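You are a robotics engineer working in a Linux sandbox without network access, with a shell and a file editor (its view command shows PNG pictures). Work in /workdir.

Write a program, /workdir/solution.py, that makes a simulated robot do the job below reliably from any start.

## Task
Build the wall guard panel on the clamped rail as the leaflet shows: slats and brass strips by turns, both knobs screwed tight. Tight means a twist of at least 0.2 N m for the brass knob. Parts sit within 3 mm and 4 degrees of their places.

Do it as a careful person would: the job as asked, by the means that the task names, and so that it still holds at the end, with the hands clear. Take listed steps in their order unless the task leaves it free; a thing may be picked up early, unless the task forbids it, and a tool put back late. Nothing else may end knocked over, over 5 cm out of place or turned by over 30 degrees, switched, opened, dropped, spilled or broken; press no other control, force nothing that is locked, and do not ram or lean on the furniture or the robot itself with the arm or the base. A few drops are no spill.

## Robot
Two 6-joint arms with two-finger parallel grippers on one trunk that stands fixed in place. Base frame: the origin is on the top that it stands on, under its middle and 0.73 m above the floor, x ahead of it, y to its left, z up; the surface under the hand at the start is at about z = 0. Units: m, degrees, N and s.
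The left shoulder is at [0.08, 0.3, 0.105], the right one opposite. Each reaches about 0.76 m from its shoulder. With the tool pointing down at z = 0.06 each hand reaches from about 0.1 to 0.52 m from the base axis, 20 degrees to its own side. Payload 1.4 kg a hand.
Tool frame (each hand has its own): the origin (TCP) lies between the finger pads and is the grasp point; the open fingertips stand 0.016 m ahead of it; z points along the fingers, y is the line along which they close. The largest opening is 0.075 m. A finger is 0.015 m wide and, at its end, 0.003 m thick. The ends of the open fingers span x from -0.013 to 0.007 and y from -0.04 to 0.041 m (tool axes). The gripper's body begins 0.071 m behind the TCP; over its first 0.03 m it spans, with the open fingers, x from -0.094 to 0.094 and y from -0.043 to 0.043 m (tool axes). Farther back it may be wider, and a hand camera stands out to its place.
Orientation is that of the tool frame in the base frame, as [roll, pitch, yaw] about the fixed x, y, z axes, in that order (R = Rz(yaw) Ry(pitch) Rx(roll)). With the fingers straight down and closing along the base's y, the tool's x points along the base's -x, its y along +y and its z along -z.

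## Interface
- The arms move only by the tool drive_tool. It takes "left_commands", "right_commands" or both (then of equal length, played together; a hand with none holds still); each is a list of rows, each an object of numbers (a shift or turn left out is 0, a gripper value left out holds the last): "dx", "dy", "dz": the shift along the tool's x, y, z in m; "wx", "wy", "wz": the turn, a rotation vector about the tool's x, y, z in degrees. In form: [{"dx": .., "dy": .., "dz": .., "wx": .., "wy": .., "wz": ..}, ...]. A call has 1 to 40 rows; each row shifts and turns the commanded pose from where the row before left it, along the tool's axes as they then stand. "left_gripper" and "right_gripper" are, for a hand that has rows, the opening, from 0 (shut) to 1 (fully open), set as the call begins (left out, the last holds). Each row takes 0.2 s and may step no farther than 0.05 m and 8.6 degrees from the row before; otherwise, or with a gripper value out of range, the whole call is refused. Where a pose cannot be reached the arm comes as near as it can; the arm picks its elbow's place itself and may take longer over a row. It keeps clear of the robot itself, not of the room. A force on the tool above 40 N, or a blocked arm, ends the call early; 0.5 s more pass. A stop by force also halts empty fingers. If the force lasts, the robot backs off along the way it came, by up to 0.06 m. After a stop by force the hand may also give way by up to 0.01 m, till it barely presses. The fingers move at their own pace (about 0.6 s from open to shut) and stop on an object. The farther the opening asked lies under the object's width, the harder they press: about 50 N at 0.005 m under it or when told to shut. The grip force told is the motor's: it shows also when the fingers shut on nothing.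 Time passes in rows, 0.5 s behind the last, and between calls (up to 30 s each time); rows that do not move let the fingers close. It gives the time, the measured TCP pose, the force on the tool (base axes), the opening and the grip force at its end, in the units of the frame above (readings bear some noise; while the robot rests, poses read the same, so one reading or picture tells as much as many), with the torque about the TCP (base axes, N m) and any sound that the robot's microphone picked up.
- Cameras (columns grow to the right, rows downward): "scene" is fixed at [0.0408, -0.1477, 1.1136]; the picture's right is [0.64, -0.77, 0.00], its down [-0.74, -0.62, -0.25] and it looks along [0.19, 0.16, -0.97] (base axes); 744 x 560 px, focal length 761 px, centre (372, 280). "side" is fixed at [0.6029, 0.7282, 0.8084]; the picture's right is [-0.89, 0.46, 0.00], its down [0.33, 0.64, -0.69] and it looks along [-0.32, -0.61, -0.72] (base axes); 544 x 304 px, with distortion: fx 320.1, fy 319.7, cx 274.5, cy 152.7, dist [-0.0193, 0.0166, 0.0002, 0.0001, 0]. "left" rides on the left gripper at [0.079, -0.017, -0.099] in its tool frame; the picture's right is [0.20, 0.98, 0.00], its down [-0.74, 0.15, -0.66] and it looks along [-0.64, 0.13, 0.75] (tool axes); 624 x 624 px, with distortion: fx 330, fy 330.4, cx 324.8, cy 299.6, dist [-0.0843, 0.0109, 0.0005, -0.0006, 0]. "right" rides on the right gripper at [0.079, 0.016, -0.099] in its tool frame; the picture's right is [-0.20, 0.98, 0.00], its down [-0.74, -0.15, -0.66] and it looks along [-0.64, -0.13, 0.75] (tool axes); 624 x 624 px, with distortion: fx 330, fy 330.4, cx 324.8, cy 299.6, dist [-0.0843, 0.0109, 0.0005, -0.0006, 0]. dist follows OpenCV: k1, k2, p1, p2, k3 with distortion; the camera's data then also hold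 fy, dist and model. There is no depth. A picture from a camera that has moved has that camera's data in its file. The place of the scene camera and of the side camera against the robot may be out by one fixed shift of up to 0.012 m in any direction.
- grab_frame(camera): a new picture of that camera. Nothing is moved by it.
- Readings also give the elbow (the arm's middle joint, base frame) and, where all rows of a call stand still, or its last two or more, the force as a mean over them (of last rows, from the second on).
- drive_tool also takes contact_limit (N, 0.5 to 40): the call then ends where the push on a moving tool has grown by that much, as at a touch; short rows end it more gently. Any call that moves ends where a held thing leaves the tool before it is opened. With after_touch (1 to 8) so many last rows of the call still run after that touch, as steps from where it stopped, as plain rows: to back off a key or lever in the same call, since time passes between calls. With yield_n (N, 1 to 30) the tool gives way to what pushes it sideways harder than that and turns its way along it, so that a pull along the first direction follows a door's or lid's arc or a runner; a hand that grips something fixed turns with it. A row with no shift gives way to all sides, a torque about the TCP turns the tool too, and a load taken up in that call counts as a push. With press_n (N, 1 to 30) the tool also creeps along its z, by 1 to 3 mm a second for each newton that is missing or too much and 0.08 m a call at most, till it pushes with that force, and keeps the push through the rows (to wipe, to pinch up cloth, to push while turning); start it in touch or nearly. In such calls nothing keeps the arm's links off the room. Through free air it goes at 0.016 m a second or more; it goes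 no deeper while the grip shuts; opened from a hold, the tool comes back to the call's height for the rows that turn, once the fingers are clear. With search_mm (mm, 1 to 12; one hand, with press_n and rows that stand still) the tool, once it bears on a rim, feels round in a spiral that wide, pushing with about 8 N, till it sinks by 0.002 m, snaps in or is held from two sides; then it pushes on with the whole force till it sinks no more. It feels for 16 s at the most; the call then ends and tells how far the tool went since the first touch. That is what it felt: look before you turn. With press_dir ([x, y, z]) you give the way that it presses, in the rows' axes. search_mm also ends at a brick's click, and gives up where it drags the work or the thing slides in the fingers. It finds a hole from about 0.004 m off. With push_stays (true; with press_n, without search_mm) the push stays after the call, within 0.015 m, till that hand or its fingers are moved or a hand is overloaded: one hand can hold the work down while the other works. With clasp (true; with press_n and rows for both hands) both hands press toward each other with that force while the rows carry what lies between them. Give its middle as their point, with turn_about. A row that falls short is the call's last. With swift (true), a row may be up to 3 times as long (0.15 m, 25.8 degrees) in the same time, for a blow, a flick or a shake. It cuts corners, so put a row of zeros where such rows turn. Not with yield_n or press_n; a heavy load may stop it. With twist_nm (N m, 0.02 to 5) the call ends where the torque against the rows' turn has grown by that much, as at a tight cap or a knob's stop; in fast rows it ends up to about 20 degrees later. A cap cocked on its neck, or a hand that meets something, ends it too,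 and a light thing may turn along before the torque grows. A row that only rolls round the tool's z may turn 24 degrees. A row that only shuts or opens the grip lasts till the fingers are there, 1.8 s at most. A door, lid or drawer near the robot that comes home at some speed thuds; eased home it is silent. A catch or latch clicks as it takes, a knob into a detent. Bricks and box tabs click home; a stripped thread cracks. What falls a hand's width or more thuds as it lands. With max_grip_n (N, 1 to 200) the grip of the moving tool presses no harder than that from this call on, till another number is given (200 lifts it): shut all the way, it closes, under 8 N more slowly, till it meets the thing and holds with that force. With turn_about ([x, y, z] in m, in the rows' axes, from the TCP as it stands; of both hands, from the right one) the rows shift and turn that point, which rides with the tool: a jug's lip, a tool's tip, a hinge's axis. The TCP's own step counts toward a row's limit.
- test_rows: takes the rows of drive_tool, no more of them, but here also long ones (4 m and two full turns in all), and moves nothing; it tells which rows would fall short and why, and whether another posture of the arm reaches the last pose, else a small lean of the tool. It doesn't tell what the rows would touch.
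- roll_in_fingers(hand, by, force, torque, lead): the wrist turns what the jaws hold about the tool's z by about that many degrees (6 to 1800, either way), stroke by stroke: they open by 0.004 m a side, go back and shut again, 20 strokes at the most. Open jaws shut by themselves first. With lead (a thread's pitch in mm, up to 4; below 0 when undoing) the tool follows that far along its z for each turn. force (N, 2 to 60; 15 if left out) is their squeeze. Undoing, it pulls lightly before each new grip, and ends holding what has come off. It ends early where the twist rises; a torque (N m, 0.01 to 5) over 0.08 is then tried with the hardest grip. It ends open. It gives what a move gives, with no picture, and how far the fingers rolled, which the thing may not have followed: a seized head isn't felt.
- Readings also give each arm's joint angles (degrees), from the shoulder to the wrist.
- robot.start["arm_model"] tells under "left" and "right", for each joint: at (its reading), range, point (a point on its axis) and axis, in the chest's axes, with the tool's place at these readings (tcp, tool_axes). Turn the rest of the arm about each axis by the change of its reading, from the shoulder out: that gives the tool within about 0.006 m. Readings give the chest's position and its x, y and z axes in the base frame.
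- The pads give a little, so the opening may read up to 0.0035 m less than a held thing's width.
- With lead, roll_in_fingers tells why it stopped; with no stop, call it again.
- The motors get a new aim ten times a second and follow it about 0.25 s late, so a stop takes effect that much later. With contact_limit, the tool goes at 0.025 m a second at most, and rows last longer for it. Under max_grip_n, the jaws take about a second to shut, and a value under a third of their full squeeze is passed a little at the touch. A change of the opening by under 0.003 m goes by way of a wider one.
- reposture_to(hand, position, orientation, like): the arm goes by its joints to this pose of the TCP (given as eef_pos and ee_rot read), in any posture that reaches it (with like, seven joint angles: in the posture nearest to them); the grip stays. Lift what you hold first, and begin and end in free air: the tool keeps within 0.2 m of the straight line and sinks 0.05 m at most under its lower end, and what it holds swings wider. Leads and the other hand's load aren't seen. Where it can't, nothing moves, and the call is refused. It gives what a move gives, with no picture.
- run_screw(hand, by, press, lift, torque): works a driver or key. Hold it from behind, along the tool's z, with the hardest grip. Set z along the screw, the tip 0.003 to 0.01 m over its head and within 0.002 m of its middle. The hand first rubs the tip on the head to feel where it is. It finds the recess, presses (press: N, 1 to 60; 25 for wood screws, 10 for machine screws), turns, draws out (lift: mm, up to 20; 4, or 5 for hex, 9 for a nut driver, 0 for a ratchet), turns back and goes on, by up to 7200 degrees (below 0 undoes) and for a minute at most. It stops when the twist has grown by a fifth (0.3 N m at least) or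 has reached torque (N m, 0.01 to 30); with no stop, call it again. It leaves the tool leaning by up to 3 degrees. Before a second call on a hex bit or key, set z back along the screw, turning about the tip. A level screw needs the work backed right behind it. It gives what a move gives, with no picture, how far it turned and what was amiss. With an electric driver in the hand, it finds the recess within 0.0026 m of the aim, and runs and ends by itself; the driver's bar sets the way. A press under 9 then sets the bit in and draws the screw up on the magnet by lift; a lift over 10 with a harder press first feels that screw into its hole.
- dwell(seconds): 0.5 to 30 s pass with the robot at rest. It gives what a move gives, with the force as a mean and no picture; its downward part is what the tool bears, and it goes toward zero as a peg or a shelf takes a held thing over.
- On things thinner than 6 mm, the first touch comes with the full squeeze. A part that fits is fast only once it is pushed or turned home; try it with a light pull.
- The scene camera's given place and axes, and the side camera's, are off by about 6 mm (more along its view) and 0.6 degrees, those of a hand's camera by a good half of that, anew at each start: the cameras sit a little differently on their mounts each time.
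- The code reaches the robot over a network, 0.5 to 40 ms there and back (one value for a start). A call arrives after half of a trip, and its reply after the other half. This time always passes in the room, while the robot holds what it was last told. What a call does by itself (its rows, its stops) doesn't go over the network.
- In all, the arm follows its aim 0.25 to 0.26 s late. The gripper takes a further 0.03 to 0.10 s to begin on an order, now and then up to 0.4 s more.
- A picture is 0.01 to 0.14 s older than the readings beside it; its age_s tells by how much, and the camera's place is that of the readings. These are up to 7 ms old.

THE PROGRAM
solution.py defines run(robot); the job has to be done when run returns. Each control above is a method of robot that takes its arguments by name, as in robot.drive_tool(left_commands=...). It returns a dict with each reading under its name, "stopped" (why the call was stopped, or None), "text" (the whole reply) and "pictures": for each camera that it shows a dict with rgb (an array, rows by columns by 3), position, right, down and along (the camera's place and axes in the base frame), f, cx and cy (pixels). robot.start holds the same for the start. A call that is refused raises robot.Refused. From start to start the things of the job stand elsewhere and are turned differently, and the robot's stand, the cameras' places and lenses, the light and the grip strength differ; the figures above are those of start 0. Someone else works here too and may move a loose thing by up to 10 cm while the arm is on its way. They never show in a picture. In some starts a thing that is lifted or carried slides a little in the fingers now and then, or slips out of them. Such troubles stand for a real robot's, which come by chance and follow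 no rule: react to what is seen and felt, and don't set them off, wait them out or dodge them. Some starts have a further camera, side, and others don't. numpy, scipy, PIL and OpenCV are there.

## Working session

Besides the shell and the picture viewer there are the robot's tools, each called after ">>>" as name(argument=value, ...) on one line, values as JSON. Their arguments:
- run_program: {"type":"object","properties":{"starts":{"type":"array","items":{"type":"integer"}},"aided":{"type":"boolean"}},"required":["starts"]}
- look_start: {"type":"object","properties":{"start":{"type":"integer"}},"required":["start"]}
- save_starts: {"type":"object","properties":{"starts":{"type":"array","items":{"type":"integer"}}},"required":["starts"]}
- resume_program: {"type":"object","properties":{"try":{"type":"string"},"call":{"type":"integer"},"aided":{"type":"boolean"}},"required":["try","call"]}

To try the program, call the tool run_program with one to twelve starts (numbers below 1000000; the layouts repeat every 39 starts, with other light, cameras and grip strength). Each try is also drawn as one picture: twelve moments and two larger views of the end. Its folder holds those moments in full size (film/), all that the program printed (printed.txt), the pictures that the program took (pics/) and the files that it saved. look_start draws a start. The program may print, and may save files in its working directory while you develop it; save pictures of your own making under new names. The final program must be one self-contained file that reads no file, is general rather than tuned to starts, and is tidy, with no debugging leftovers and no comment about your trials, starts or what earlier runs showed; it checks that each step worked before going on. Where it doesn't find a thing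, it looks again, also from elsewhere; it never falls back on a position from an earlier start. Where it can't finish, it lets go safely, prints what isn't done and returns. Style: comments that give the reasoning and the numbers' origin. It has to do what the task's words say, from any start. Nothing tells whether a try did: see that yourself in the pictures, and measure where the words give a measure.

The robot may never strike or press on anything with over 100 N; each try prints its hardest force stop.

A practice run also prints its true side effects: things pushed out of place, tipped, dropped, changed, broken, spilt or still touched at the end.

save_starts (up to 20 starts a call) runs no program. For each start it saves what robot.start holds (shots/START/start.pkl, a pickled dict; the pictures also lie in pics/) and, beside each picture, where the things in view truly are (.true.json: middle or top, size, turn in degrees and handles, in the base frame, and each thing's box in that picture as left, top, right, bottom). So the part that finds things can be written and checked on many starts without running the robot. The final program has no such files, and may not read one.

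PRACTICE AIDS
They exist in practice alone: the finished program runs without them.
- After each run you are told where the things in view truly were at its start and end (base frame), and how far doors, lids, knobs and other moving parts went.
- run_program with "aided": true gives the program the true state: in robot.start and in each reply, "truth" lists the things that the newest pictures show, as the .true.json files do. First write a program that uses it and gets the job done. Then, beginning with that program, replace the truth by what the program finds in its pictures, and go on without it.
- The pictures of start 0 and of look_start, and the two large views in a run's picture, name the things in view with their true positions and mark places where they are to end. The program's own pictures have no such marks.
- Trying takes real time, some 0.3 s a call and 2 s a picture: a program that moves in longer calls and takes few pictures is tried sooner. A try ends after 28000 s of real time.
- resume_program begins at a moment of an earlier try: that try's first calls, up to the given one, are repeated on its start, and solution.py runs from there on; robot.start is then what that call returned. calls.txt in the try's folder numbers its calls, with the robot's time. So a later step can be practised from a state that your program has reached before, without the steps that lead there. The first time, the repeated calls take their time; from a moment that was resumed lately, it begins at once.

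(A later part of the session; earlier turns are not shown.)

```bash
cd /workdir && cat src/30_vision.py src/35_search.py
```

```text
# --------------------------------------------------------------------------------------- vision

def camera_pose(picture):
    axes = np.array([picture['right'], picture['down'], picture['along']]).T
    return pose(Rotation.from_matrix(axes).as_matrix(), picture['position'])


class Camera:
    """A fixed camera. Its errors (here: of its pose) are learnt from the pictures."""

    def __init__(self, name, picture):
        self.name, self.given = name, camera_pose(picture)
        self.errors = np.zeros(6)
        self.doubt = spread(0.8 * DEG, 12 * MM)     # the data sheet's 0.6 degrees, 6 and 12 mm

    def scatter(self, slopes):
        """Covariance of a picture's pose about what a perfect calibration would say."""
        return spread(0.01 * DEG, 0.1 * MM)

    def locate(self, given, errors):
        """Where the camera truly is when its place is given so."""
        return nudge(given, errors)


class View:
    """A picture and the pose that it was taken from."""

    def __init__(self, camera, picture, robot_balls=None):
        self.camera, self.rgb, self.given = camera, picture['rgb'], camera_pose(picture)
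        self.size = np.array(self.rgb.shape[1::-1])
        self.focal = np.array([picture['f'], picture.get('fy', picture['f'])])
        self.centre = np.array([picture['cx'], picture['cy']]) - 0.5
        self.dist = np.array(picture.get('dist', np.zeros(5)), float)
        self.predict()
        self.T = self.expected
        self.hide(robot_balls)

    def predict(self):
        """The pose that the calibration expects, and how it depends on the camera's errors."""
        errors = self.camera.errors
        self.expected = self.camera.locate(self.given, errors)
        self.slopes = np.array([offset(self.camera.locate(self.given, errors + step), self.expected)
                                for step in 1e-5 * np.eye(len(errors))]).T / 1e-5

    def hide(self, balls):
        """Depth map (at a quarter of the size) of the robot, which is given as balls x, y, z, radius."""
        self.robot_depth = np.full(self.size[::-1] // 4 + 1, 9, 'f4')
        if balls is None:
            return
        centres = apply(inv(self.T), balls[:, :3])
        first = unit(np.cross(centres, [0.3, 1, 0]))
        second = unit(np.cross(centres, first))
        angles = np.linspace(0, 2 * np.pi, 10, endpoint=False)[:, None, None]
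        rims = centres + (balls[:, 3:] + MM) * 1.05 * (np.cos(angles) * first + np.sin(angles) * second)
        outlines = np.clip(self.pixel(rims) / 4, -999, 999).astype(np.int32)
        for k in np.argsort(-centres[:, 2]):
            if centres[k, 2] > max(0.02, 0.5 * norm(centres[k]) - balls[k, 3]) and rims[:, k, 2].min() > 0:
                cv2.fillConvexPoly(self.robot_depth, outlines[:, k].copy(), centres[k, 2])

    def pixel(self, points):
        """Pixels of points in the camera's frame."""
        xy = points[..., :2] / np.maximum(points[..., 2:], MM)
        x, y, (k1, k2, p1, p2) = xy[..., 0], xy[..., 1], self.dist[:4]
        r2 = np.minimum(x * x + y * y, 3)
        skew = np.stack([2 * p1 * x * y + p2 * (r2 + 2 * x * x), p1 * (r2 + 2 * y * y) + 2 * p2 * x * y], -1)
        return (xy * (1 + k1 * r2 + k2 * r2 * r2)[..., None] + skew) * self.focal + self.centre

    def shows(self, points):
        """Pixels of points in the camera's frame, and which are in the picture and not behind the robot."""
        pixels = self.pixel(points)
        inner = np.clip(pixels, 3, self.size - 4)
        cell = inner.astype(int) // 4
        depth = points[..., 2]
        return pixels, (inner == pixels).all(-1) & (depth > 0.02) & (depth < self.robot_depth[cell[..., 1], cell[..., 0]])


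def cast(view, bodies, xy):
    """Follows rays (x/z, y/z) to the bodies or the table: depth, material, normal and body (-1: table)."""
    rays = np.c_[xy, np.ones(len(xy))]
    depth = view.T[2, 3] / np.maximum(-rays @ view.T[2, :3], 0.01)
    material, owner = np.full(len(rays), PLAIN), np.full(len(rays), -1)
    normal = np.tile([0, 0, 1.0], (len(rays), 1))

    def passing(among, corners):
        if corners[:, 2].min() < 5 * MM:
            return among if corners[:, 2].max() > 5 * MM else among[:0]
        flat, x, y = corners[:, :2] / corners[:, 2:], xy[among, 0], xy[among, 1]
        low, high = flat.min(0), flat.max(0)
        return among[(x > low[0]) & (x < high[0]) & (y > low[1]) & (y < high[1])]

    for k, body in enumerate(bodies):
        seen = inv(view.T) @ body.T
        near, eye = passing(np.arange(len(rays)), apply(seen, body.kind.corners)), inv(seen)
        for piece in body.kind.pieces if len(near) else ():
            i = passing(near, apply(seen, piece.corners))
            if len(i):
                reach, facing = piece.hit(eye[:3, 3], rays[i] @ seen[:3, :3])
                first = reach < depth[i]
                i = i[first]
                depth[i], material[i], owner[i] = reach[first], piece.material, k
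                normal[i] = facing[first] @ body.T[:3, :3].T
    return depth, material, normal, owner


class Edges:
    """Points on those edges of the wanted bodies that a view should show, a few pixels apart."""

    def __init__(self, view, wanted, bodies, spacing=4):
        to_camera, eye = inv(view.T), view.T[None, :3, 3]
        lines, owner = [], []
        for body in wanted:
            origin = apply(inv(body.T), eye)[0]
            lines.append(apply(to_camera @ body.T, np.concatenate([p.outline(origin) for p in body.kind.pieces])))
            owner.append(np.full(len(lines[-1]), bodies.index(body)))
        lines, owner = np.concatenate(lines), np.concatenate(owner)

        depth = np.maximum(lines[..., 2], 0.03)
        length = norm(np.diff(lines[..., :2] / depth[..., None], axis=1)[:, 0]) * view.focal[0]
        count = np.where(length > 1.5, np.clip(np.round(length / spacing), 1, 200), 0).astype(int)
        line = np.repeat(np.arange(len(lines)), count)
        share = (np.arange(len(line)) - (np.cumsum(count) - count)[line] + 0.5) / count[line]
        share = share * depth[line, 0] / (share * depth[line, 0] + (1 - share) * depth[line, 1])
        along = lines[line, 1] - lines[line, 0]
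        points = lines[line, 0] + share[:, None] * along
        pixels, shown = view.shows(points)
        points, along, pixels, owner = points[shown], along[shown], pixels[shown], owner[line[shown]]

        # A ray to either side tells whether the edge is hidden, and what differs across it.
        xy = points[:, :2] / points[:, 2:]
        aside = unit((along[:, :2] - xy * along[:, 2:])[:, ::-1] * [-1, 1]) * 0.8 / view.focal[0]
        depth, material, normal, met = (a.reshape(2, len(xy), *a.shape[1:])
                                        for a in cast(view, bodies, np.r_[xy - aside, xy + aside]))
        slack = 0.5 * MM + 4 * points[:, 2] / view.focal[0]
        keep = (depth.min(0) > points[:, 2] - slack) & ((met == owner) & (np.abs(depth - points[:, 2]) < slack)).any(0)
        keep &= ((material[0] != material[1]) | ((normal[0] * normal[1]).sum(1) < 0.8) | (met[0] != met[1])
                 | (np.abs(depth[0] - depth[1]) > 2 * slack))
        points, along = points[keep], along[keep]

        self.view, self.owner, self.pixels = view, owner[keep], pixels[keep]
        self.points = apply(view.T, points)
        self.warmer = np.sign(WARMTH[material[1]] - WARMTH[material[0]])[keep]    # the more coloured side
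        self.across = unit((view.pixel(points + 1e-3 * along) - self.pixels)[:, ::-1] * [-1, 1])
        self.gain = np.stack([((view.pixel(points + step) - self.pixels) * self.across).sum(1)
                              for step in 1e-5 * np.eye(3)], 1) @ view.T[:3, :3].T / 1e-5

    def slopes(self, origin):
        """Pixels across the edges for a change of the points' pose about the origin(s)."""
        return np.c_[np.cross(self.points - origin, self.gain), self.gain]

    def likeness(self, moves, blur):
        """For each of many rigid moves of the points: how well the outlines then follow the change of colour."""
        colour = cv2.resize(self.view.rgb, None, fx=0.5, fy=0.5, interpolation=cv2.INTER_AREA).astype('f4')
        tint = cv2.GaussianBlur((colour[..., 0] - colour[..., 2]) / (colour.mean(2) + 12), (0, 0), blur / 2)
        rise = np.dstack([cv2.Sobel(tint, -1, 1, 0), cv2.Sobel(tint, -1, 0, 1)]) * blur / 4
        used = self.warmer != 0
        if not used.any():
            return np.zeros(len(moves))
        spots = self.view.pixel(apply(inv(self.view.T) @ moves, self.points[used])) / 2 - 0.25
        rise = cv2.remap(rise, np.clip(spots, -9, 9999).astype('f4'), None, cv2.INTER_LINEAR)
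        return np.tanh((rise * self.across[used]).sum(-1) * self.warmer[used] * 3).sum(1)

    def strength(self, reach):
        """How much the picture looks like these edges, at every half pixel up to reach to both sides."""
        image = cv2.GaussianBlur(self.view.rgb.astype('f4'), (0, 0), 0.7)
        steps = np.arange(-reach - 1, reach + 1.1, 0.5)
        spots = (self.pixels[:, None] + steps[:, None] * self.across[:, None]).astype('f4')
        along = (1.5 * self.across[:, None, ::-1] * [1, -1]).astype('f4')
        colour = sum(cv2.remap(image, spots + k * along, None, cv2.INTER_LINEAR, borderMode=cv2.BORDER_REPLICATE)
                     for k in (-1, 0, 1)) / 3
        red, green, blue = colour[..., 0], colour[..., 1], colour[..., 2]
        light = (red + green + blue) / 3 + 12        # the 12 keeps the grain of dark places down
        level = cv2.blur(light, (9, 1))[:, 2:-2]
        bright, warm, hue, tint = (a[:, 4:] - a[:, :-4] for a in
                                   (light, red - blue, green - (red + blue) / 2, (red - blue) / light))
        coloured = warm ** 2 + 2 * hue ** 2
        # An outline against the table must get warmer towards the part; a shadow's edge does not.
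        outline = np.sqrt(bright ** 2 / 4 + coloured) * np.clip(self.warmer[:, None] * tint / 0.08, 0, 1)
        return np.where(self.warmer[:, None] != 0, outline, 0.8 * np.sqrt(bright ** 2 + coloured)) / level

    def candidates(self, reach):
        """For each point, the five best edges in the picture: their distance in pixels and their weight."""
        if not len(self.pixels):
            return np.zeros((0, 5)), np.zeros((0, 5))
        strength = self.strength(reach)
        before, here, after = strength[:, :-2], strength[:, 1:-1], strength[:, 2:]
        peak = (here > before) & (here >= after) & (here > 0.035)
        place = (np.arange(1, strength.shape[1] - 1) / 2 - reach
                 + peak * (before - after) / 4 / np.minimum(before - 2 * here + after, -1e-6))
        weight = peak * here / (here + 0.12) * np.sqrt(here / (strength.max(1, keepdims=True) + 1e-6))
        best = np.argsort(-weight, 1)[:, :5]
        return np.take_along_axis(place, best, 1), np.take_along_axis(weight, best, 1)


def views_doubt(views):
    """Joint covariance of the views' poses: views of one camera share its calibration errors."""
    shared = np.block([[a.slopes @ a.camera.doubt @ b.slopes.T if a.camera is b.camera else np.zeros((6, 6))
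                        for b in views] for a in views])
    return shared + linalg.block_diag(*[view.camera.scatter(view.slopes) for view in views])


def align(views, loose, bodies, reaches, marks=(), steady=False):
    """Moves the loose bodies ({body: covariance of its pose}) and, unless steady, the views until edges
    and pictures agree. Marks are bodies that stay put and help to place the views. Each round looks
    so many pixels to both sides. Returns the covariance of the result, views first."""
    moving = list(views) + list(loose)
    anchors = np.array([view.T if steady else view.expected for view in views] + [body.T for body in loose])
    prior = linalg.block_diag(1e12 * np.eye(6 * len(views)) if steady else np.linalg.inv(views_doubt(views)),
                              *[np.linalg.inv(doubt) for doubt in loose.values()])
    slots = np.array([moving.index(body) if body in loose else -1 for body in bodies])
    origins = np.array([body.T[:3, 3] for body in bodies])
    for reach in reaches:
        values, columns, found = [], [], []
        for k, view in enumerate(views):
            edges = Edges(view, list(loose) + list(marks), bodies)
            slot = slots[edges.owner, None]
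            values.append(np.c_[-edges.slopes(view.T[:3, 3]), edges.slopes(origins[edges.owner]) * (slot >= 0)])
            columns.append(np.c_[np.full_like(slot, 6 * k) + np.arange(6), 6 * np.maximum(slot, 0) + np.arange(6)])
            found.append(edges.candidates(reach))
        place, weight = (np.concatenate(a) for a in zip(*found))
        slopes = sparse.csr_matrix((np.concatenate(values).ravel(), np.concatenate(columns).ravel(),
                                    12 * np.arange(len(place) + 1)), (len(place), len(prior)))
        moved, change = offset(np.array([m.T for m in moving]), anchors).ravel(), np.zeros(len(prior))
        # Each point is drawn to its candidates by how near they are, with a pull that narrows step by step.
        for width in np.geomspace(0.45 * reach, max(0.5, 0.1 * reach), 8):
            miss = place - (slopes @ change)[:, None]
            pull = weight * np.exp(-0.5 * (miss / width) ** 2)
            scale = 1 / (pull.sum(1) + 0.2) / (1 + width ** 2) / 3      # neighbours err alike: a third each
            normal = prior + (slopes.T @ sparse.diags(scale * pull.sum(1)) @ slopes).toarray()
            change += np.linalg.solve(normal, slopes.T @ (scale * (pull * miss).sum(1)) - prior @ (moved + change))
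        for thing, step in zip(moving, change.reshape(-1, 6)):
            thing.T = nudge(thing.T, step)
    return np.linalg.inv(normal)


def learn(views, left_over=None):
    """Puts the aligned views' departure from their expected poses down to the cameras' errors. Given the
    covariance that the alignment left over, the calibration also becomes that much surer."""
    doubt = views_doubt(views)
    surprise = np.concatenate([offset(view.T, view.expected) for view in views])
    for camera in {view.camera for view in views}:
        slopes = np.concatenate([view.slopes if view.camera is camera else np.zeros((6, len(camera.errors)))
                                 for view in views])
        gain = np.linalg.solve(doubt, slopes @ camera.doubt).T
        camera.errors = camera.errors + gain @ surprise
        if left_over is not None:
            camera.doubt = camera.doubt - gain @ (doubt - left_over[:len(doubt), :len(doubt)]) @ gain.T
    for view in views:
        view.predict()


def climb(score, doubt, blurs, count=600):
    """Cross-entropy search for the best scoring change, starting from draws with the given covariance."""
    best = np.zeros(len(doubt))
    for blur in blurs:
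        draws = RANDOM.multivariate_normal(best, doubt, count, method='cholesky')
        elite = draws[np.argsort(-score(draws, blur))[:count // 12]]
        best, doubt = elite.mean(0), 0.8 * np.cov(elite.T) + 0.3 * doubt
    return best


def find_jig(views):
    """Tries the clamped rail all over the part of the table that both arms reach."""
    jig = Body(JIG, shift(0.38, -0.04))
    edges = [Edges(view, [jig], [jig], spacing=8) for view in views]
    places = grid(np.arange(0.25, 0.52, 0.006), np.arange(-0.26, 0.22, 0.006), np.array([-4, 0, 4]) * DEG)
    poses = shift(places[:, 0], places[:, 1]) @ spin('z', places[:, 2])
    scores = np.concatenate([sum(e.likeness(some @ inv(jig.T), 3) for e in edges) for some in np.array_split(poses, 10)])
    jig.T = poses[scores.argmax()]
    return jig


def aim_roughly(views, jig):
    """Brings the views of one uncalibrated camera near enough to their true poses for align to take over.
    All of them share the same few errors, so a chance match in one of them does not win."""
    edges = [Edges(view, [jig], [jig], spacing=10) for view in views]
    doubt = views[0].camera.doubt.copy()
    doubt[3:5, 3:5] += np.eye(2) * (10 * MM) ** 2        # the rail's place is as yet only roughly known

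    def score(errors, blur):
        return sum(e.likeness(e.view.T @ inv(nudge(e.view.expected, errors @ e.view.slopes.T)), blur) for e in edges)

    errors = climb(score, doubt, np.geomspace(9, 2.5, 12))
    for view in views:
        view.T = nudge(view.expected, view.slopes @ errors)


# -------------------------------------------------------------------------------- finding parts

def colour_maps(view, jig):
    """For each pixel: how surely it is teak, how surely brass, and whether it counts."""
    image = cv2.GaussianBlur(view.rgb.astype('f4'), (0, 0), 0.8) + 1
    # The bare table makes up the greyer half of what lies around the rail, and gives the colour cast.
    table = grid(np.arange(-0.35, 0.1, 0.01), np.arange(-0.44, 0.44, 0.01), [0])
    pixels, shown = view.shows(apply(inv(view.T) @ jig.T, table))
    if shown.sum() > 50:
        samples = image[tuple(pixels[shown].round().astype(int).T[::-1])]
        samples = samples / samples.mean(1, keepdims=True)
        tint = samples[:, 0] - samples[:, 2]
        image /= np.median(samples[tint <= np.percentile(tint, 70)], 0)
    red, green, blue = np.moveaxis(image / (image.mean(2, keepdims=True) + 12), 2, 0)
    # Table, paper and the tan racks have a hue of 0 +- 0.012 on this scale, teak -0.075 and brass +0.11.
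    hue = green - (red + blue) / 2 - 0.055 * (red - blue)
    coloured = np.clip((red - blue - 0.1) / 0.25, 0, 1)
    maps = np.dstack([coloured * np.clip((-hue - 0.01) / 0.03, 0, 1), coloured * np.clip((hue - 0.015) / 0.04, 0, 1),
                      np.ones_like(hue)])
    maps[0, 0] = 0
    return maps


class Cloud:
    """The space over the bench as cubes; those that look like teak or brass from every side are filled."""

    STEP = 3 * MM

    def __init__(self, views, jig):
        self.views, self.maps = views, [colour_maps(view, jig) for view in views]
        self.low = jig.T[:3, 3] + [-0.42, -0.47, self.STEP / 2]
        self.shape = (np.array([0.72, 0.98, 0.17]) / self.STEP).astype(int)
        cells = np.indices(self.shape, 'i2').reshape(3, -1).T
        self.cells = np.concatenate([self.carve(some) for some in np.array_split(cells, 30)])
        self.points = self.low + self.STEP * self.cells
        self.spots = [self.project(view, self.points) for view in views]
        self.free = np.ones(len(self.cells), bool)
        self.filled, brass = self.vote()
        self.shares = {TEAK: 1 - brass, BRASS: brass}

    @staticmethod
    def project(view, points):
        """Index of each point's pixel; that of the first pixel, which says nothing, where it is not shown."""
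        pixels, shown = view.shows(apply(inv(view.T), points))
        return (pixels.round() @ [1, view.size[0]] * shown).astype('i4')

    def carve(self, cells):
        votes = np.zeros((len(cells), 3), 'f4')
        for view, maps in zip(self.views, self.maps):
            votes += maps.reshape(-1, 3)[self.project(view, self.low + self.STEP * cells)]
            alive = votes[:, 0] + votes[:, 1] > 0.6 * votes[:, 2] - 1.5
            cells, votes = cells[alive], votes[alive]
        return cells[votes[:, 0] + votes[:, 1] > 0.45 * votes[:, 2] + 0.5]

    def vote(self):
        """How surely each cube is filled, and how surely with brass."""
        teak, brass, seen = sum(maps.reshape(-1, 3)[spots] for maps, spots in zip(self.maps, self.spots)).T
        return (np.clip(((teak + brass) / (seen + 0.8) - 0.45) / 0.35, 0, 1),
                np.clip(2 * brass / (teak + brass + 1e-6) - 0.5, 0, 1))

    def remove(self, body):
        """Empties the body's place; the pixels that it covers now speak less for anything else."""
        self.free &= body.distance(self.points) > 2.5 * MM
        for view, maps in zip(self.views, self.maps):
            for piece in body.kind.pieces:
                corners = apply(inv(view.T) @ body.T, piece.corners)
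                if piece.material in (TEAK, BRASS) and corners[:, 2].min() > 0.02:
                    outline = cv2.convexHull(view.pixel(corners).clip(-3000, 3000).round().astype('i4'))
                    cv2.fillConvexPoly(maps, outline, 0)
                    cv2.polylines(maps, [outline], True, 0, 3)

    def field(self, material, but):
        """The cubes' filling with this material, but for the places of some bodies."""
        filled = (0.6 * self.filled + 0.4 * self.vote()[0]) * self.free * self.shares[material]
        for body in but:
            filled *= body.distance(self.points) > 2.5 * MM
        field = np.zeros(self.shape, 'f4')
        field[tuple(self.cells.T)] = filled
        return field

    def at(self, field, points):
        spots = np.moveaxis((points - self.low) / self.STEP, -1, 0)
        return ndimage.map_coordinates(field, spots, order=1, mode='grid-constant')

    def fit(self, field, kind, poses):
        """How well the kind's inside is filled at these poses, and a shell around it empty."""
        inside = grid(*[np.linspace(-1, 1, 16 if half > 0.05 else 3) * (half - 2.5 * MM) for half in kind.half])
        shell = np.concatenate([np.where(np.arange(3) == axis, side * (kind.half + 4 * MM), inside)
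                                [side * inside[:, axis] > kind.half[axis] - 3 * MM] for axis in range(3) for side in (1, -1)])
        ends = shell[np.abs(shell).max(1) > kind.half.max() + MM]
        filling = [self.at(field, apply(poses, points)).mean(-1) for points in (inside, shell, ends)]
        return filling[0] - 0.4 * filling[1] - 0.15 * filling[2]

    def best(self, kind, but):
        """The pose at which the kind fits the cloud best, or None."""
        field = self.field(kind.material, but)
        core = ndimage.uniform_filter(field, int(2 * kind.half.min() / self.STEP) - 1)
        filled = self.points[core[tuple(self.cells.T)] > 0.5]
        if len(filled) < 20:
            return None
        if kind is KNOB:
            # The nuts of the neighbouring job look alike; they stand 0.48 m to the left of the rail.
            places = filled[RANDOM.integers(len(filled), size=6000)]
            places[:, 1] = np.minimum(places[:, 1], self.low[1] + 0.47 + 0.4)
            poses = pose(np.eye(3), places)
        else:
            # Two filled cubes nearly a part's length apart propose its axis.
            a, b = filled[RANDOM.integers(len(filled), size=(2, 600000))]
            apart = np.abs(norm(b - a) / kind.half.max() - 1.75) < 0.25
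            a, b = a[apart], b[apart]
            if not len(a):
                return None
            joined = self.at(core, np.linspace(a, b, 12)).mean(0)
            a, b = (ends[np.argsort(-joined)[:150]] for ends in (a, b))
            axis = unit(b - a)
            level = unit(np.cross([1e-6, 0, 1], axis))
            poses = pose(np.stack([axis, level, np.cross(axis, level)], -1), (a + b) / 2)
            rolls = spin('x', np.arange(0, 180, 22.5) * DEG) @ spin('y', 90 * DEG) if kind is STILE else spin('x', np.r_[0, 90 * DEG])
            poses = (poses[:, None] @ rolls).reshape(-1, 4, 4)
        start = poses[self.fit(field, kind, poses).argmax()]
        doubt = Body(kind, start).doubt(3 * MM, 0.1 * kind.half.clip(0.02))
        T = nudge(start, climb(lambda draws, _: self.fit(field, kind, nudge(start, draws)), doubt, range(8), 150))
        return T if self.fit(field, kind, T) > 0.25 else None


def agreement(views, body, bodies):
    """Of the body's edge points that the views should show: how many they do show, and how many there are."""
    shown = total = 0
    for view in views:
        place, weight = Edges(view, [body], bodies).candidates(3)
        shown += np.minimum((weight * np.exp(-0.5 * place ** 2)).max(1, initial=0) / 0.2, 1).sum()
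        total += len(place)
    return shown, total


def guesses(kind, T):
    """The ways in which a part can rest that the cloud cannot tell apart."""
    if kind is KNOB:
        return [pose(np.eye(3), T[:3, 3])]
    if kind is STILE:
        if abs(T[2, 2]) > 0.97:
            T = shift(T[0, 3], T[1, 3], np.clip(T[2, 3], 0.076, 0.082) if T[2, 3] < 0.095 else T[2, 3])
        return T @ spin('z', np.arange(0, 360, 30) * DEG)
    level = unit(np.cross([1e-6, 0, 1], T[:3, 0]))
    upright = pose(np.stack([T[:3, 0], level, np.cross(T[:3, 0], level)], -1), T[:3, 3])
    return [upright, upright @ spin('x', 90 * DEG)]


def settle(views, body, bodies):
    """Gives the body the best of its guesses after aligning each. Returns the share of its edges that are seen."""
    views = sorted(views, key=lambda view: -len(Edges(view, [body], bodies).points))[:10]
    results = []
    for T in guesses(body.kind, body.T):
        body.T = T
        align(views, {body: body.doubt(3 * MM, 3 * MM)}, bodies, (8, 5, 3), steady=True)
        shown, total = agreement(views, body, bodies)
        results.append((shown / (total + 10), len(results), body.T))
    share, _, body.T = max(results)
    body.share=share; body.all=[round(r[0],2) for r in results]
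    return share


def find_parts(views, jig, known, wanted):
    """Finds the wanted parts ({kind: count}) among the known bodies, the large ones first. Returns them,
    and the places that looked like a missing part but whose edges did not bear that out."""
    cloud, found, doubtful = Cloud(views, jig), [], []
    for body in known:
        cloud.remove(body)
    for kind in (RAIL, STILE, SLAT, STRIP, KNOB):
        missing, rejected = wanted.get(kind, 0), []
        while missing and len(rejected) < 4 and (T := cloud.best(kind, rejected)) is not None:
            body = Body(kind, T)
            if settle(views, body, known + found + [body]) > 0.74:
                cloud.remove(body)
                found.append(body)
                missing -= 1
            else:
                rejected.append(Body(kind, T))
        doubtful += rejected[:missing]
    return found, doubtful
```

```bash
cd /workdir && cat src/40_arm.py src/50_space.py
```

```text
# ----------------------------------------------------------------------------------------- arms
# Joints, alike for both arms: swing about z; shoulder, elbow and wrist pitch; wrist yaw; roll.
# Lengths and ranges are those of robot.start["arm_model"].

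LOWEST = np.array([-148, -88, 2, -88, -88, -118]) * DEG
HIGHEST = np.array([148, 118, 175, 88, 88, 118]) * DEG
SHOULDER, UPPER_ARM, FOREARM, ELBOW_CRANK, WRIST = 0.02, 0.264, 0.245, 0.06, 0.074
TOOL = shift(0.044, 0, 0.1663)      # the grasp point from the wrist's centre: it is off the roll axis
FULL_OPENING = 0.075


def links(q):
    """Poses of upper arm, forearm, wrist and tool, from the arm's mount."""
    upper = spin('z', q[..., 0]) @ shift(SHOULDER) @ spin('y', q[..., 1])
    fore = upper @ shift(z=UPPER_ARM) @ spin('y', q[..., 2])
    wrist = fore @ shift(-ELBOW_CRANK, 0, FOREARM) @ spin('y', q[..., 3])
    tool = wrist @ shift(z=WRIST) @ spin('x', q[..., 4]) @ spin('z', q[..., 5]) @ TOOL
    return np.stack([upper, fore, wrist, tool], -3)


def joints(T):
    """Joint angles for tool poses seen from the mount (elbow up); nan where the arm is too short."""
    centre = (T @ inv(TOOL))[..., :3, 3]
    swing = np.arctan2(centre[..., 1], centre[..., 0])
    axes = spin('z', -swing) @ T
    pitch = np.arctan2(axes[..., 0, 2], axes[..., 2, 2])
    out = np.hypot(centre[..., 0], centre[..., 1]) - SHOULDER - WRIST * np.sin(pitch)
    up = centre[..., 2] - WRIST * np.cos(pitch)
    fore = np.hypot(FOREARM, ELBOW_CRANK)
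    cosine = (out ** 2 + up ** 2 - UPPER_ARM ** 2 - fore ** 2) / (2 * UPPER_ARM * fore)
    bend = np.arccos(np.where(np.abs(cosine) < 1, cosine, np.nan))
    shoulder = np.arctan2(out, up) - np.arctan2(fore * np.sin(bend), UPPER_ARM + fore * np.cos(bend))
    elbow = bend + np.arctan2(ELBOW_CRANK, FOREARM)
    return np.stack([swing, shoulder, elbow, (pitch - shoulder - elbow + np.pi) % (2 * np.pi) - np.pi,
                     -np.arcsin(np.clip(axes[..., 1, 2], -1, 1)), np.arctan2(axes[..., 1, 0], axes[..., 1, 1])], -1)


def sag(q):
    """What the joints give beyond their readings under the arm's weight: the shoulder and the wrist's yaw
    fall through their play, and the wrist bends. Torques (N m) are estimates from the links' sizes; play
    and give were measured with the hand cameras."""
    fore = q[..., 1] + q[..., 2]
    hand = fore + q[..., 3]
    yaw = 0.48 * np.sin(q[..., 4]) * np.cos(hand)
    wrist = (1.07 + 0.48 * np.cos(q[..., 4])) * np.sin(hand) - 0.23 * np.cos(hand)
    elbow = wrist + 4.93 * np.sin(fore) - 1.44 * np.cos(fore)
    shoulder = elbow + 8.5 * np.sin(q[..., 1])
    return DEG * np.stack([0 * yaw, 0.3 * np.tanh(shoulder / 0.2) + 0.02 * shoulder, 0.02 * elbow, 0.2 * wrist,
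                           0.1 * np.tanh(yaw / 0.05) + 0.2 * yaw, 0 * yaw], -1)


def leeway(q):
    """How far the joints are from their ends; the elbow also from the stretched arm (14 degrees)."""
    room = np.minimum(np.minimum(q - LOWEST, HIGHEST - q).min(-1), (q[..., 2] - 24 * DEG) / 2)
    return np.nan_to_num(room, nan=-1)


def row_of_balls(start, end, radius, count):
    return np.c_[np.linspace(start, end, count), np.full(count, radius)] * MM


def carry(T, balls):
    centres = apply(T, balls[:, :3])
    return np.concatenate([centres, np.broadcast_to(balls[:, 3:], centres.shape[:-1] + (1,))], -1)


def finger_balls():
    """One finger with its pad at y = 0: a wedge that widens and thickens towards the gripper's body."""
    rows = []
    for z, back, radius in ((13.5, -8, 2), (10, -10, 2), (5, -12, 2.5), (-1, -15, 3), (-8, -18, 4), (-17, -23, 5.5),
                            (-28, -28, 7), (-42, -36, 9), (-60, -76, 13)):
        front = 9 - radius
        rows.append(row_of_balls((back, radius, z), (front, radius, z), radius, int((front - back) / 1.7 / radius) + 2))
    return np.concatenate(rows)


# The arm as balls (x, y, z, radius) in the frames of its links, drawn over pictures of it with some room.
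ARM_BALLS = [row_of_balls((0, 0, 60), (0, 0, 264), 48, 6),
             np.r_[row_of_balls((0, 0, 0), (-55, 0, 45), 50, 3), row_of_balls((-60, 0, 90), (-60, 0, 245), 42, 5)],
             np.r_[row_of_balls((-55, 0, 20), (-55, 0, 74), 42, 3), row_of_balls((0, 0, 30), (0, 0, 74), 40, 2)]]
HAND_BALLS = np.concatenate([row_of_balls((x, -33, -81), (x, 33, -81), 12, 5) for x in (-8, -80)]
                            + [row_of_balls((-26, y, -83), (-62, y, -83), 14, 3) for y in (-31, 31)]
                            + [row_of_balls((-44, 0, -100), (-44, 0, -166), 36, 4)])
FINGER_BALLS = finger_balls()
COLUMN_BALLS = np.concatenate([row_of_balls((60, y, 30), (60, y, 105), 55, 3) for y in (300, -300)])
FEET = [Body(furniture('foot', ((-38, 38), (-102, 102), (0, 12))), shift(0.06, y)) for y in (0.3, -0.3)]
MAST_BALLS = np.r_[row_of_balls((0, 0, 0), (0, 0, 0), 58, 1), row_of_balls((0, 0, 50), (0, 0, 500), 28, 19)]


class HandCamera(Camera):
    """A camera on a gripper. Its errors are the whole arm's: of the arm's mount (6), of the joints' zeros (6)
    and of its own seat on the gripper (6)."""

    def __init__(self, name, picture, mount, tool):
        super().__init__(name, picture)
        self.mount, self.seat, self.sample = mount, inv(tool) @ self.given, picture
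        self.errors = np.zeros(18)
        # Wrist zeros make up most of the data sheet's 2 to 6 degrees.
        self.doubt = linalg.block_diag(spread(0.8 * DEG, 8 * MM), spread(0.6 * DEG, 2.5 * DEG), spread(0.4 * DEG, 4 * MM))

    def scatter(self, slopes):
        """Play in the joints, most of it in those that no weight holds to one side."""
        play = slopes[:, 6:12] * np.array([0.13, 0.05, 0.05, 0.05, 0.08, 0.1]) * DEG
        return play @ play.T + spread(0.07 * DEG, 0.4 * MM)

    def true_seat(self, errors):
        return nudge(self.seat, errors[12:])

    def blank_view(self, hand):
        """A view that only serves to tell what would be shown past these balls (in the tool's frame)."""
        view = View(self, self.sample)
        view.T = self.true_seat(self.errors)
        view.hide(hand)
        return view

    def locate(self, given, errors):
        q = joints(inv(self.mount) @ given @ inv(self.seat))
        return nudge(self.mount, errors[:6]) @ links(q + sag(q) + errors[6:12])[3] @ self.true_seat(errors)


class Arm:
    """One arm. Joint angles are always as read; poses are true ones, as far as the calibration goes."""

    FRICTION = np.array([0.11, 0.18, 0.17, 0.17, 0.2, 0.17]) * DEG      # how far a moving joint trails its aim

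    def __init__(self, robot, name):
        self.robot, self.name, self.side = robot, name, 1 if name == 'left' else -1
        self.mount = shift(0.06, 0.3 * self.side, 0.105)
        self.read(robot.start)
        self.camera = HandCamera(name, robot.start['pictures'][name], self.mount, self.reading)
        self.aim = self.reading         # the pose that the motors were last told
        self.load = None                # the part in the fingers
        self.hold = np.eye(4)           # its pose in the tool's frame
        self.droop = np.zeros(6)        # what the aim must lead the joints by against the weight
        self.drag = np.zeros(6)         # which way each joint last moved, from -1 to 1

    def read(self, reply):
        angles = Rotation.from_euler('xyz', reply[self.name + '_ee_rot'], degrees=True)
        self.locate(pose(angles.as_matrix(), reply[self.name + '_eef_pos']))
        self.opening = reply[self.name + '_grip_width']
        self.reply = reply

    def locate(self, reading):
        self.reading, self.q = reading, joints(inv(self.mount) @ reading)

    def links(self, q):
        return nudge(self.mount, self.camera.errors[:6]) @ links(q + sag(q) + self.camera.errors[6:12])

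    def tool(self, q=None):
        return self.links(self.q if q is None else q)[..., 3, :, :]

    def solve(self, T):
        q = joints(inv(nudge(self.mount, self.camera.errors[:6])) @ T) - self.camera.errors[6:12]
        return q - sag(q)

    def mirror(self, degrees):
        """A posture that is given for the left arm."""
        return np.array(degrees) * DEG * [self.side, 1, 1, 1, self.side, self.side]

    def hand(self, T, opening):
        """Balls that cover the gripper at the tool's pose(s): both fingers, its body, and the camera on its stalk."""
        lens = self.camera.true_seat(self.camera.errors)
        middle = (lens[:3, 3] - 11 * MM * lens[:3, 2]) / MM
        balls = np.r_[FINGER_BALLS, FINGER_BALLS * [1, -1, 1, 1], HAND_BALLS,
                      row_of_balls((-5, 0, -120), middle, 7, 9), row_of_balls(middle, middle, 15, 1)]
        apart = np.repeat([0.5, -0.5, 0], [len(FINGER_BALLS), len(FINGER_BALLS), len(HAND_BALLS) + 10])
        balls = carry(T, balls)
        balls[..., :3] += (np.asarray(opening)[..., None] * T[..., :3, 1])[..., None, :] * apart[:, None]
        return balls

    def balls(self, q=None, opening=None):
        """Balls that cover the whole arm, from the shoulder out."""
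        frames = self.links(self.q if q is None else q)
        return np.concatenate([carry(frames[..., k, :, :], balls) for k, balls in enumerate(ARM_BALLS)]
                              + [self.hand(frames[..., 3, :, :], self.opening if opening is None else opening)], -2)

    def drive(self, aims, **options):
        """Sends the motors through these joint angles, one row each. Returns why it stopped short, or None."""
        poses = self.mount @ links(np.array(aims))[:, 3]
        for first in range(0, len(poses), 40):
            batch = poses[first:first + 40]
            changes = offset(inv(np.r_[[self.aim], batch[:-1]]) @ batch, np.eye(4)) / [DEG, DEG, DEG, 1, 1, 1]
            rows = [dict(zip(('wx', 'wy', 'wz', 'dx', 'dy', 'dz'), change.tolist())) for change in changes]
            reply = self.robot.drive_tool(**{self.name + '_commands': rows}, **options)
            self.read(reply)
            self.aim = self.reading if reply['stopped'] else batch[-1]
            if reply['stopped']:
                return reply['stopped']
        return None

    def aimed(self):
        return joints(inv(self.mount) @ self.aim)

    def follow(self, way, speed, free=True):
        """Goes through these joint angles with the tool at that speed (m/s) at most. The aim leads each joint by
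        its friction and its droop. After a free move, what is still amiss is put down to the droop."""
        way = np.r_[[self.q], way]
        fine = np.concatenate([way[:1]] + [np.linspace(a, b, int(np.abs(b - a).max() / (0.5 * DEG)) + 2)[1:]
                                           for a, b in zip(way, way[1:])])
        aims = [self.aimed()]
        for before, q in zip(fine, fine[1:]):
            self.drag = np.clip(self.drag + (q - before) / (0.3 * DEG), -1, 1)
            aims.append(q + self.droop + self.FRICTION * self.drag)
        aims = np.array(aims)
        poses = links(aims)[:, 3]
        change = offset(poses[1:], poses[:-1])
        turn = np.maximum(norm(change[:, :3]), np.abs(np.diff(aims, axis=0)).max(1))
        length = np.r_[0, np.cumsum(np.maximum(norm(change[:, 3:]), 0.2 * turn) + 1e-9)]
        # The arm trembles the more the faster it goes, so the last rows shrink to a creep. A row lasts
        # 0.2 s and may turn 8.6 degrees.
        stride = min(0.2 * speed, 0.2 * 8 * DEG)
        left = np.r_[0, np.cumsum(np.minimum(stride, 0.15 * MM * 1.7 ** np.minimum(np.arange(2000), 20)))]
        left = left[:max(np.searchsorted(left, length[-1]), 3) + 1]
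        ticks = length[-1] * (1 - left[-2::-1] / left[-1])
        stopped = self.drive(np.stack([np.interp(ticks, length, angles) for angles in aims.T], 1))
        if stopped:
            raise Setback(f'the {self.name} arm was stopped: {stopped}')
        if free:
            self.droop = np.clip(self.droop + 0.5 * (way[-1] - self.q), -2.5 * DEG, 2.5 * DEG)

    def glide(self, poses, speed=0.06, free=True):
        """Takes the tool through these poses on straight lines. Returns how far it ends from the last."""
        poses = [self.tool()] + list(poses)
        way = self.solve(np.concatenate([between(a, b) for a, b in zip(poses, poses[1:])]))
        if leeway(way).min() < -2 * DEG:
            raise Setback(f'the {self.name} arm cannot reach that far')
        self.follow(way, speed, free)
        return offset(self.tool(), poses[-1])

    def home_in(self, T, point=np.zeros(3), within=0.5 * MM):
        """Repeats a free move until this point of the tool's frame is where the pose T puts it; the height
        may be off by twice as much."""
        for _ in range(8):
            self.glide([T])
            if norm((apply(self.tool(), point[None]) - apply(T, point[None])) * [1, 1, 0.5]) < within:
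                return

    def grip(self, opening, force=200):
        """Sets the fingers; the arm's aim stays."""
        reply = self.robot.drive_tool(**{self.name + '_commands': [{'dx': 0.0}] * 2, self.name + '_gripper': opening / FULL_OPENING},
                                      max_grip_n=force)
        self.read(reply)
        if reply['stopped']:
            self.aim = self.reading


# ----------------------------------------------------------------------------------- free space

FAR = 0.03      # gaps wider than this are all the same
ARM_COUNT, FINGER_COUNT = sum(map(len, ARM_BALLS)), 2 * len(FINGER_BALLS)
SEEN_BY_ITSELF = slice(ARM_COUNT, -10)      # the balls of an arm that can show in its own camera


def gaps_around(balls, bodies, others=()):
    """How far each of the balls is from the nearest of the bodies and of the other balls."""
    flat = balls.reshape(-1, 4)
    gaps = np.full(len(flat), FAR)
    low, high = ((flat[:, :3] + side * (flat[:, 3:] + FAR)).T.copy() for side in (-1, 1))
    lowest, highest = low.min(1, initial=9), high.max(1, initial=-9)

    def near(corners):
        start, end = corners.min(0), corners.max(0)
        if (start > highest).any() or (end < lowest).any():
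            return ()
        i = np.nonzero((low[2] < end[2]) & (low[1] < end[1]) & (high[1] > start[1]))[0]
        return i[(low[0, i] < end[0]) & (high[0, i] > start[0]) & (high[2, i] > start[2])]

    for body in bodies:
        for box, corners in zip(body.kind.boxes, apply(body.T, body.kind.box_corners)):
            if len(i := near(corners)):
                local = (flat[i, :3] - body.T[:3, 3]) @ body.T[:3, :3]
                gaps[i] = np.minimum(gaps[i], box_distance(local, box) - flat[i, 3])
    for first in range(0, len(others), 19):
        some = others[first:first + 19]
        if len(i := near(np.r_[some[:, :3] - some[:, 3:], some[:, :3] + some[:, 3:]])):
            gaps[i] = np.minimum(gaps[i], (cdist(flat[i, :3], some[:, :3]) - some[:, 3]).min(1) - flat[i, 3])
    return gaps.reshape(balls.shape[:-1])


class Space:
    """What one arm has to keep clear of: these bodies and balls, and the robot's own fixed parts."""

    def __init__(self, arm, bodies, balls=np.zeros((0, 4))):
        self.arm, self.bodies, self.balls = arm, bodies + FEET, np.r_[MAST_BALLS, balls]

    def clearance(self, q, opening, carried=np.zeros((0, 4))):
        """The least gap around the arm and the balls that it carries (in the tool's frame), in each posture.
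        The fingers may come closer to things than the rest, whose shape is known less well."""
        balls = self.arm.balls(q, opening)
        balls[..., :ARM_COUNT, 3] += 3 * MM
        balls[..., ARM_COUNT + FINGER_COUNT:, 3] += 3 * MM
        balls = np.concatenate([balls, carry(self.arm.tool(q), carried)], -2)
        hand, upper = balls[..., ARM_COUNT::2, :], balls[..., :len(ARM_BALLS[0]):2, :]
        own = norm(hand[..., None, :3] - upper[..., None, :, :3]) - hand[..., 3:] - upper[..., None, :, 3]
        return np.min([gaps_around(balls, self.bodies, self.balls).min(-1), own.min((-1, -2)),
                       gaps_around(hand, [], COLUMN_BALLS).min(-1)], 0)

    def way(self, goal, opening, carried=np.zeros((0, 4))):
        """Postures to pass on the way to the goal, with as wide a berth as can be had; None if there is no way."""
        ends = np.array([self.arm.q, goal])
        tips, gaps = self.arm.tool(ends)[:, :3, 3], self.clearance(ends, opening, carried)
        for berth, tries in ((25 * MM, 60), (14 * MM, 150), (7 * MM, 400)):
            def free(a, b):
                # No point of the arm moves more than about 10 mm from one check to the next.
                q = np.linspace(a, b, int(np.abs(b - a) @ [0.5, 0.45, 0.4, 0.25, 0.2, 0.15] / 0.012) + 2)
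                # Near the two ends, the berth need be no wider than it is there.
                away = norm(self.arm.tool(q)[:, None, :3, 3] - tips)
                needed = np.minimum(berth, (gaps - 1.5 * MM + 6 * berth * away).min(1))
                return all((self.clearance(q[some], opening, carried) > needed[some]).all()
                           for some in (slice(len(q) % 6 // 2, None, 6), slice(None)))

            way = connect(*ends, free, tries)
            if way is not None:
                return way[1:]
        return None


def random_postures(count):
    """Postures with the hand somewhere over the bench."""
    return RANDOM.uniform(np.array([-110, -65, 32, -70, -80, -112]) * DEG, np.array([110, 70, 150, 84, 80, 112]) * DEG,
                          (count, 6))


def connect(start, goal, free, tries):
    """Grows trees of free straight moves from both ends until they meet (RRT-Connect), then cuts corners."""
    if free(start, goal):
        return [start, goal]
    trees = [[start]], [[goal]]         # each branch is the whole way from its root
    for k in range(tries):
        near, far = trees[k % 2], trees[1 - k % 2]
        toward = random_postures(1)[0]
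        if k % 4 < 2:                   # most ways lead up and over
            toward = 0.25 * toward + 0.75 * np.r_[near[0][0][0], np.array([-30, 85, 60]) * DEG, near[0][0][4:]]
        branch = min(near, key=lambda way: norm(way[-1] - toward))
        step = branch[-1] + (toward - branch[-1]) * min(1, RANDOM.uniform(10, 50) * DEG / norm(toward - branch[-1]))
        if not free(branch[-1], step):
            continue
        near.append(branch + [step])
        other = min(far, key=lambda way: norm(way[-1] - step))
        if free(step, other[-1]):
            way = near[-1] + other[::-1] if k % 2 == 0 else other + near[-1][::-1]
            short = [0]
            while short[-1] < len(way) - 1:
                short.append(next(j for j in range(len(way) - 1, short[-1], -1)
                                  if j == short[-1] + 1 or free(way[short[-1]], way[j])))
            return [way[j] for j in short]
    return None
```

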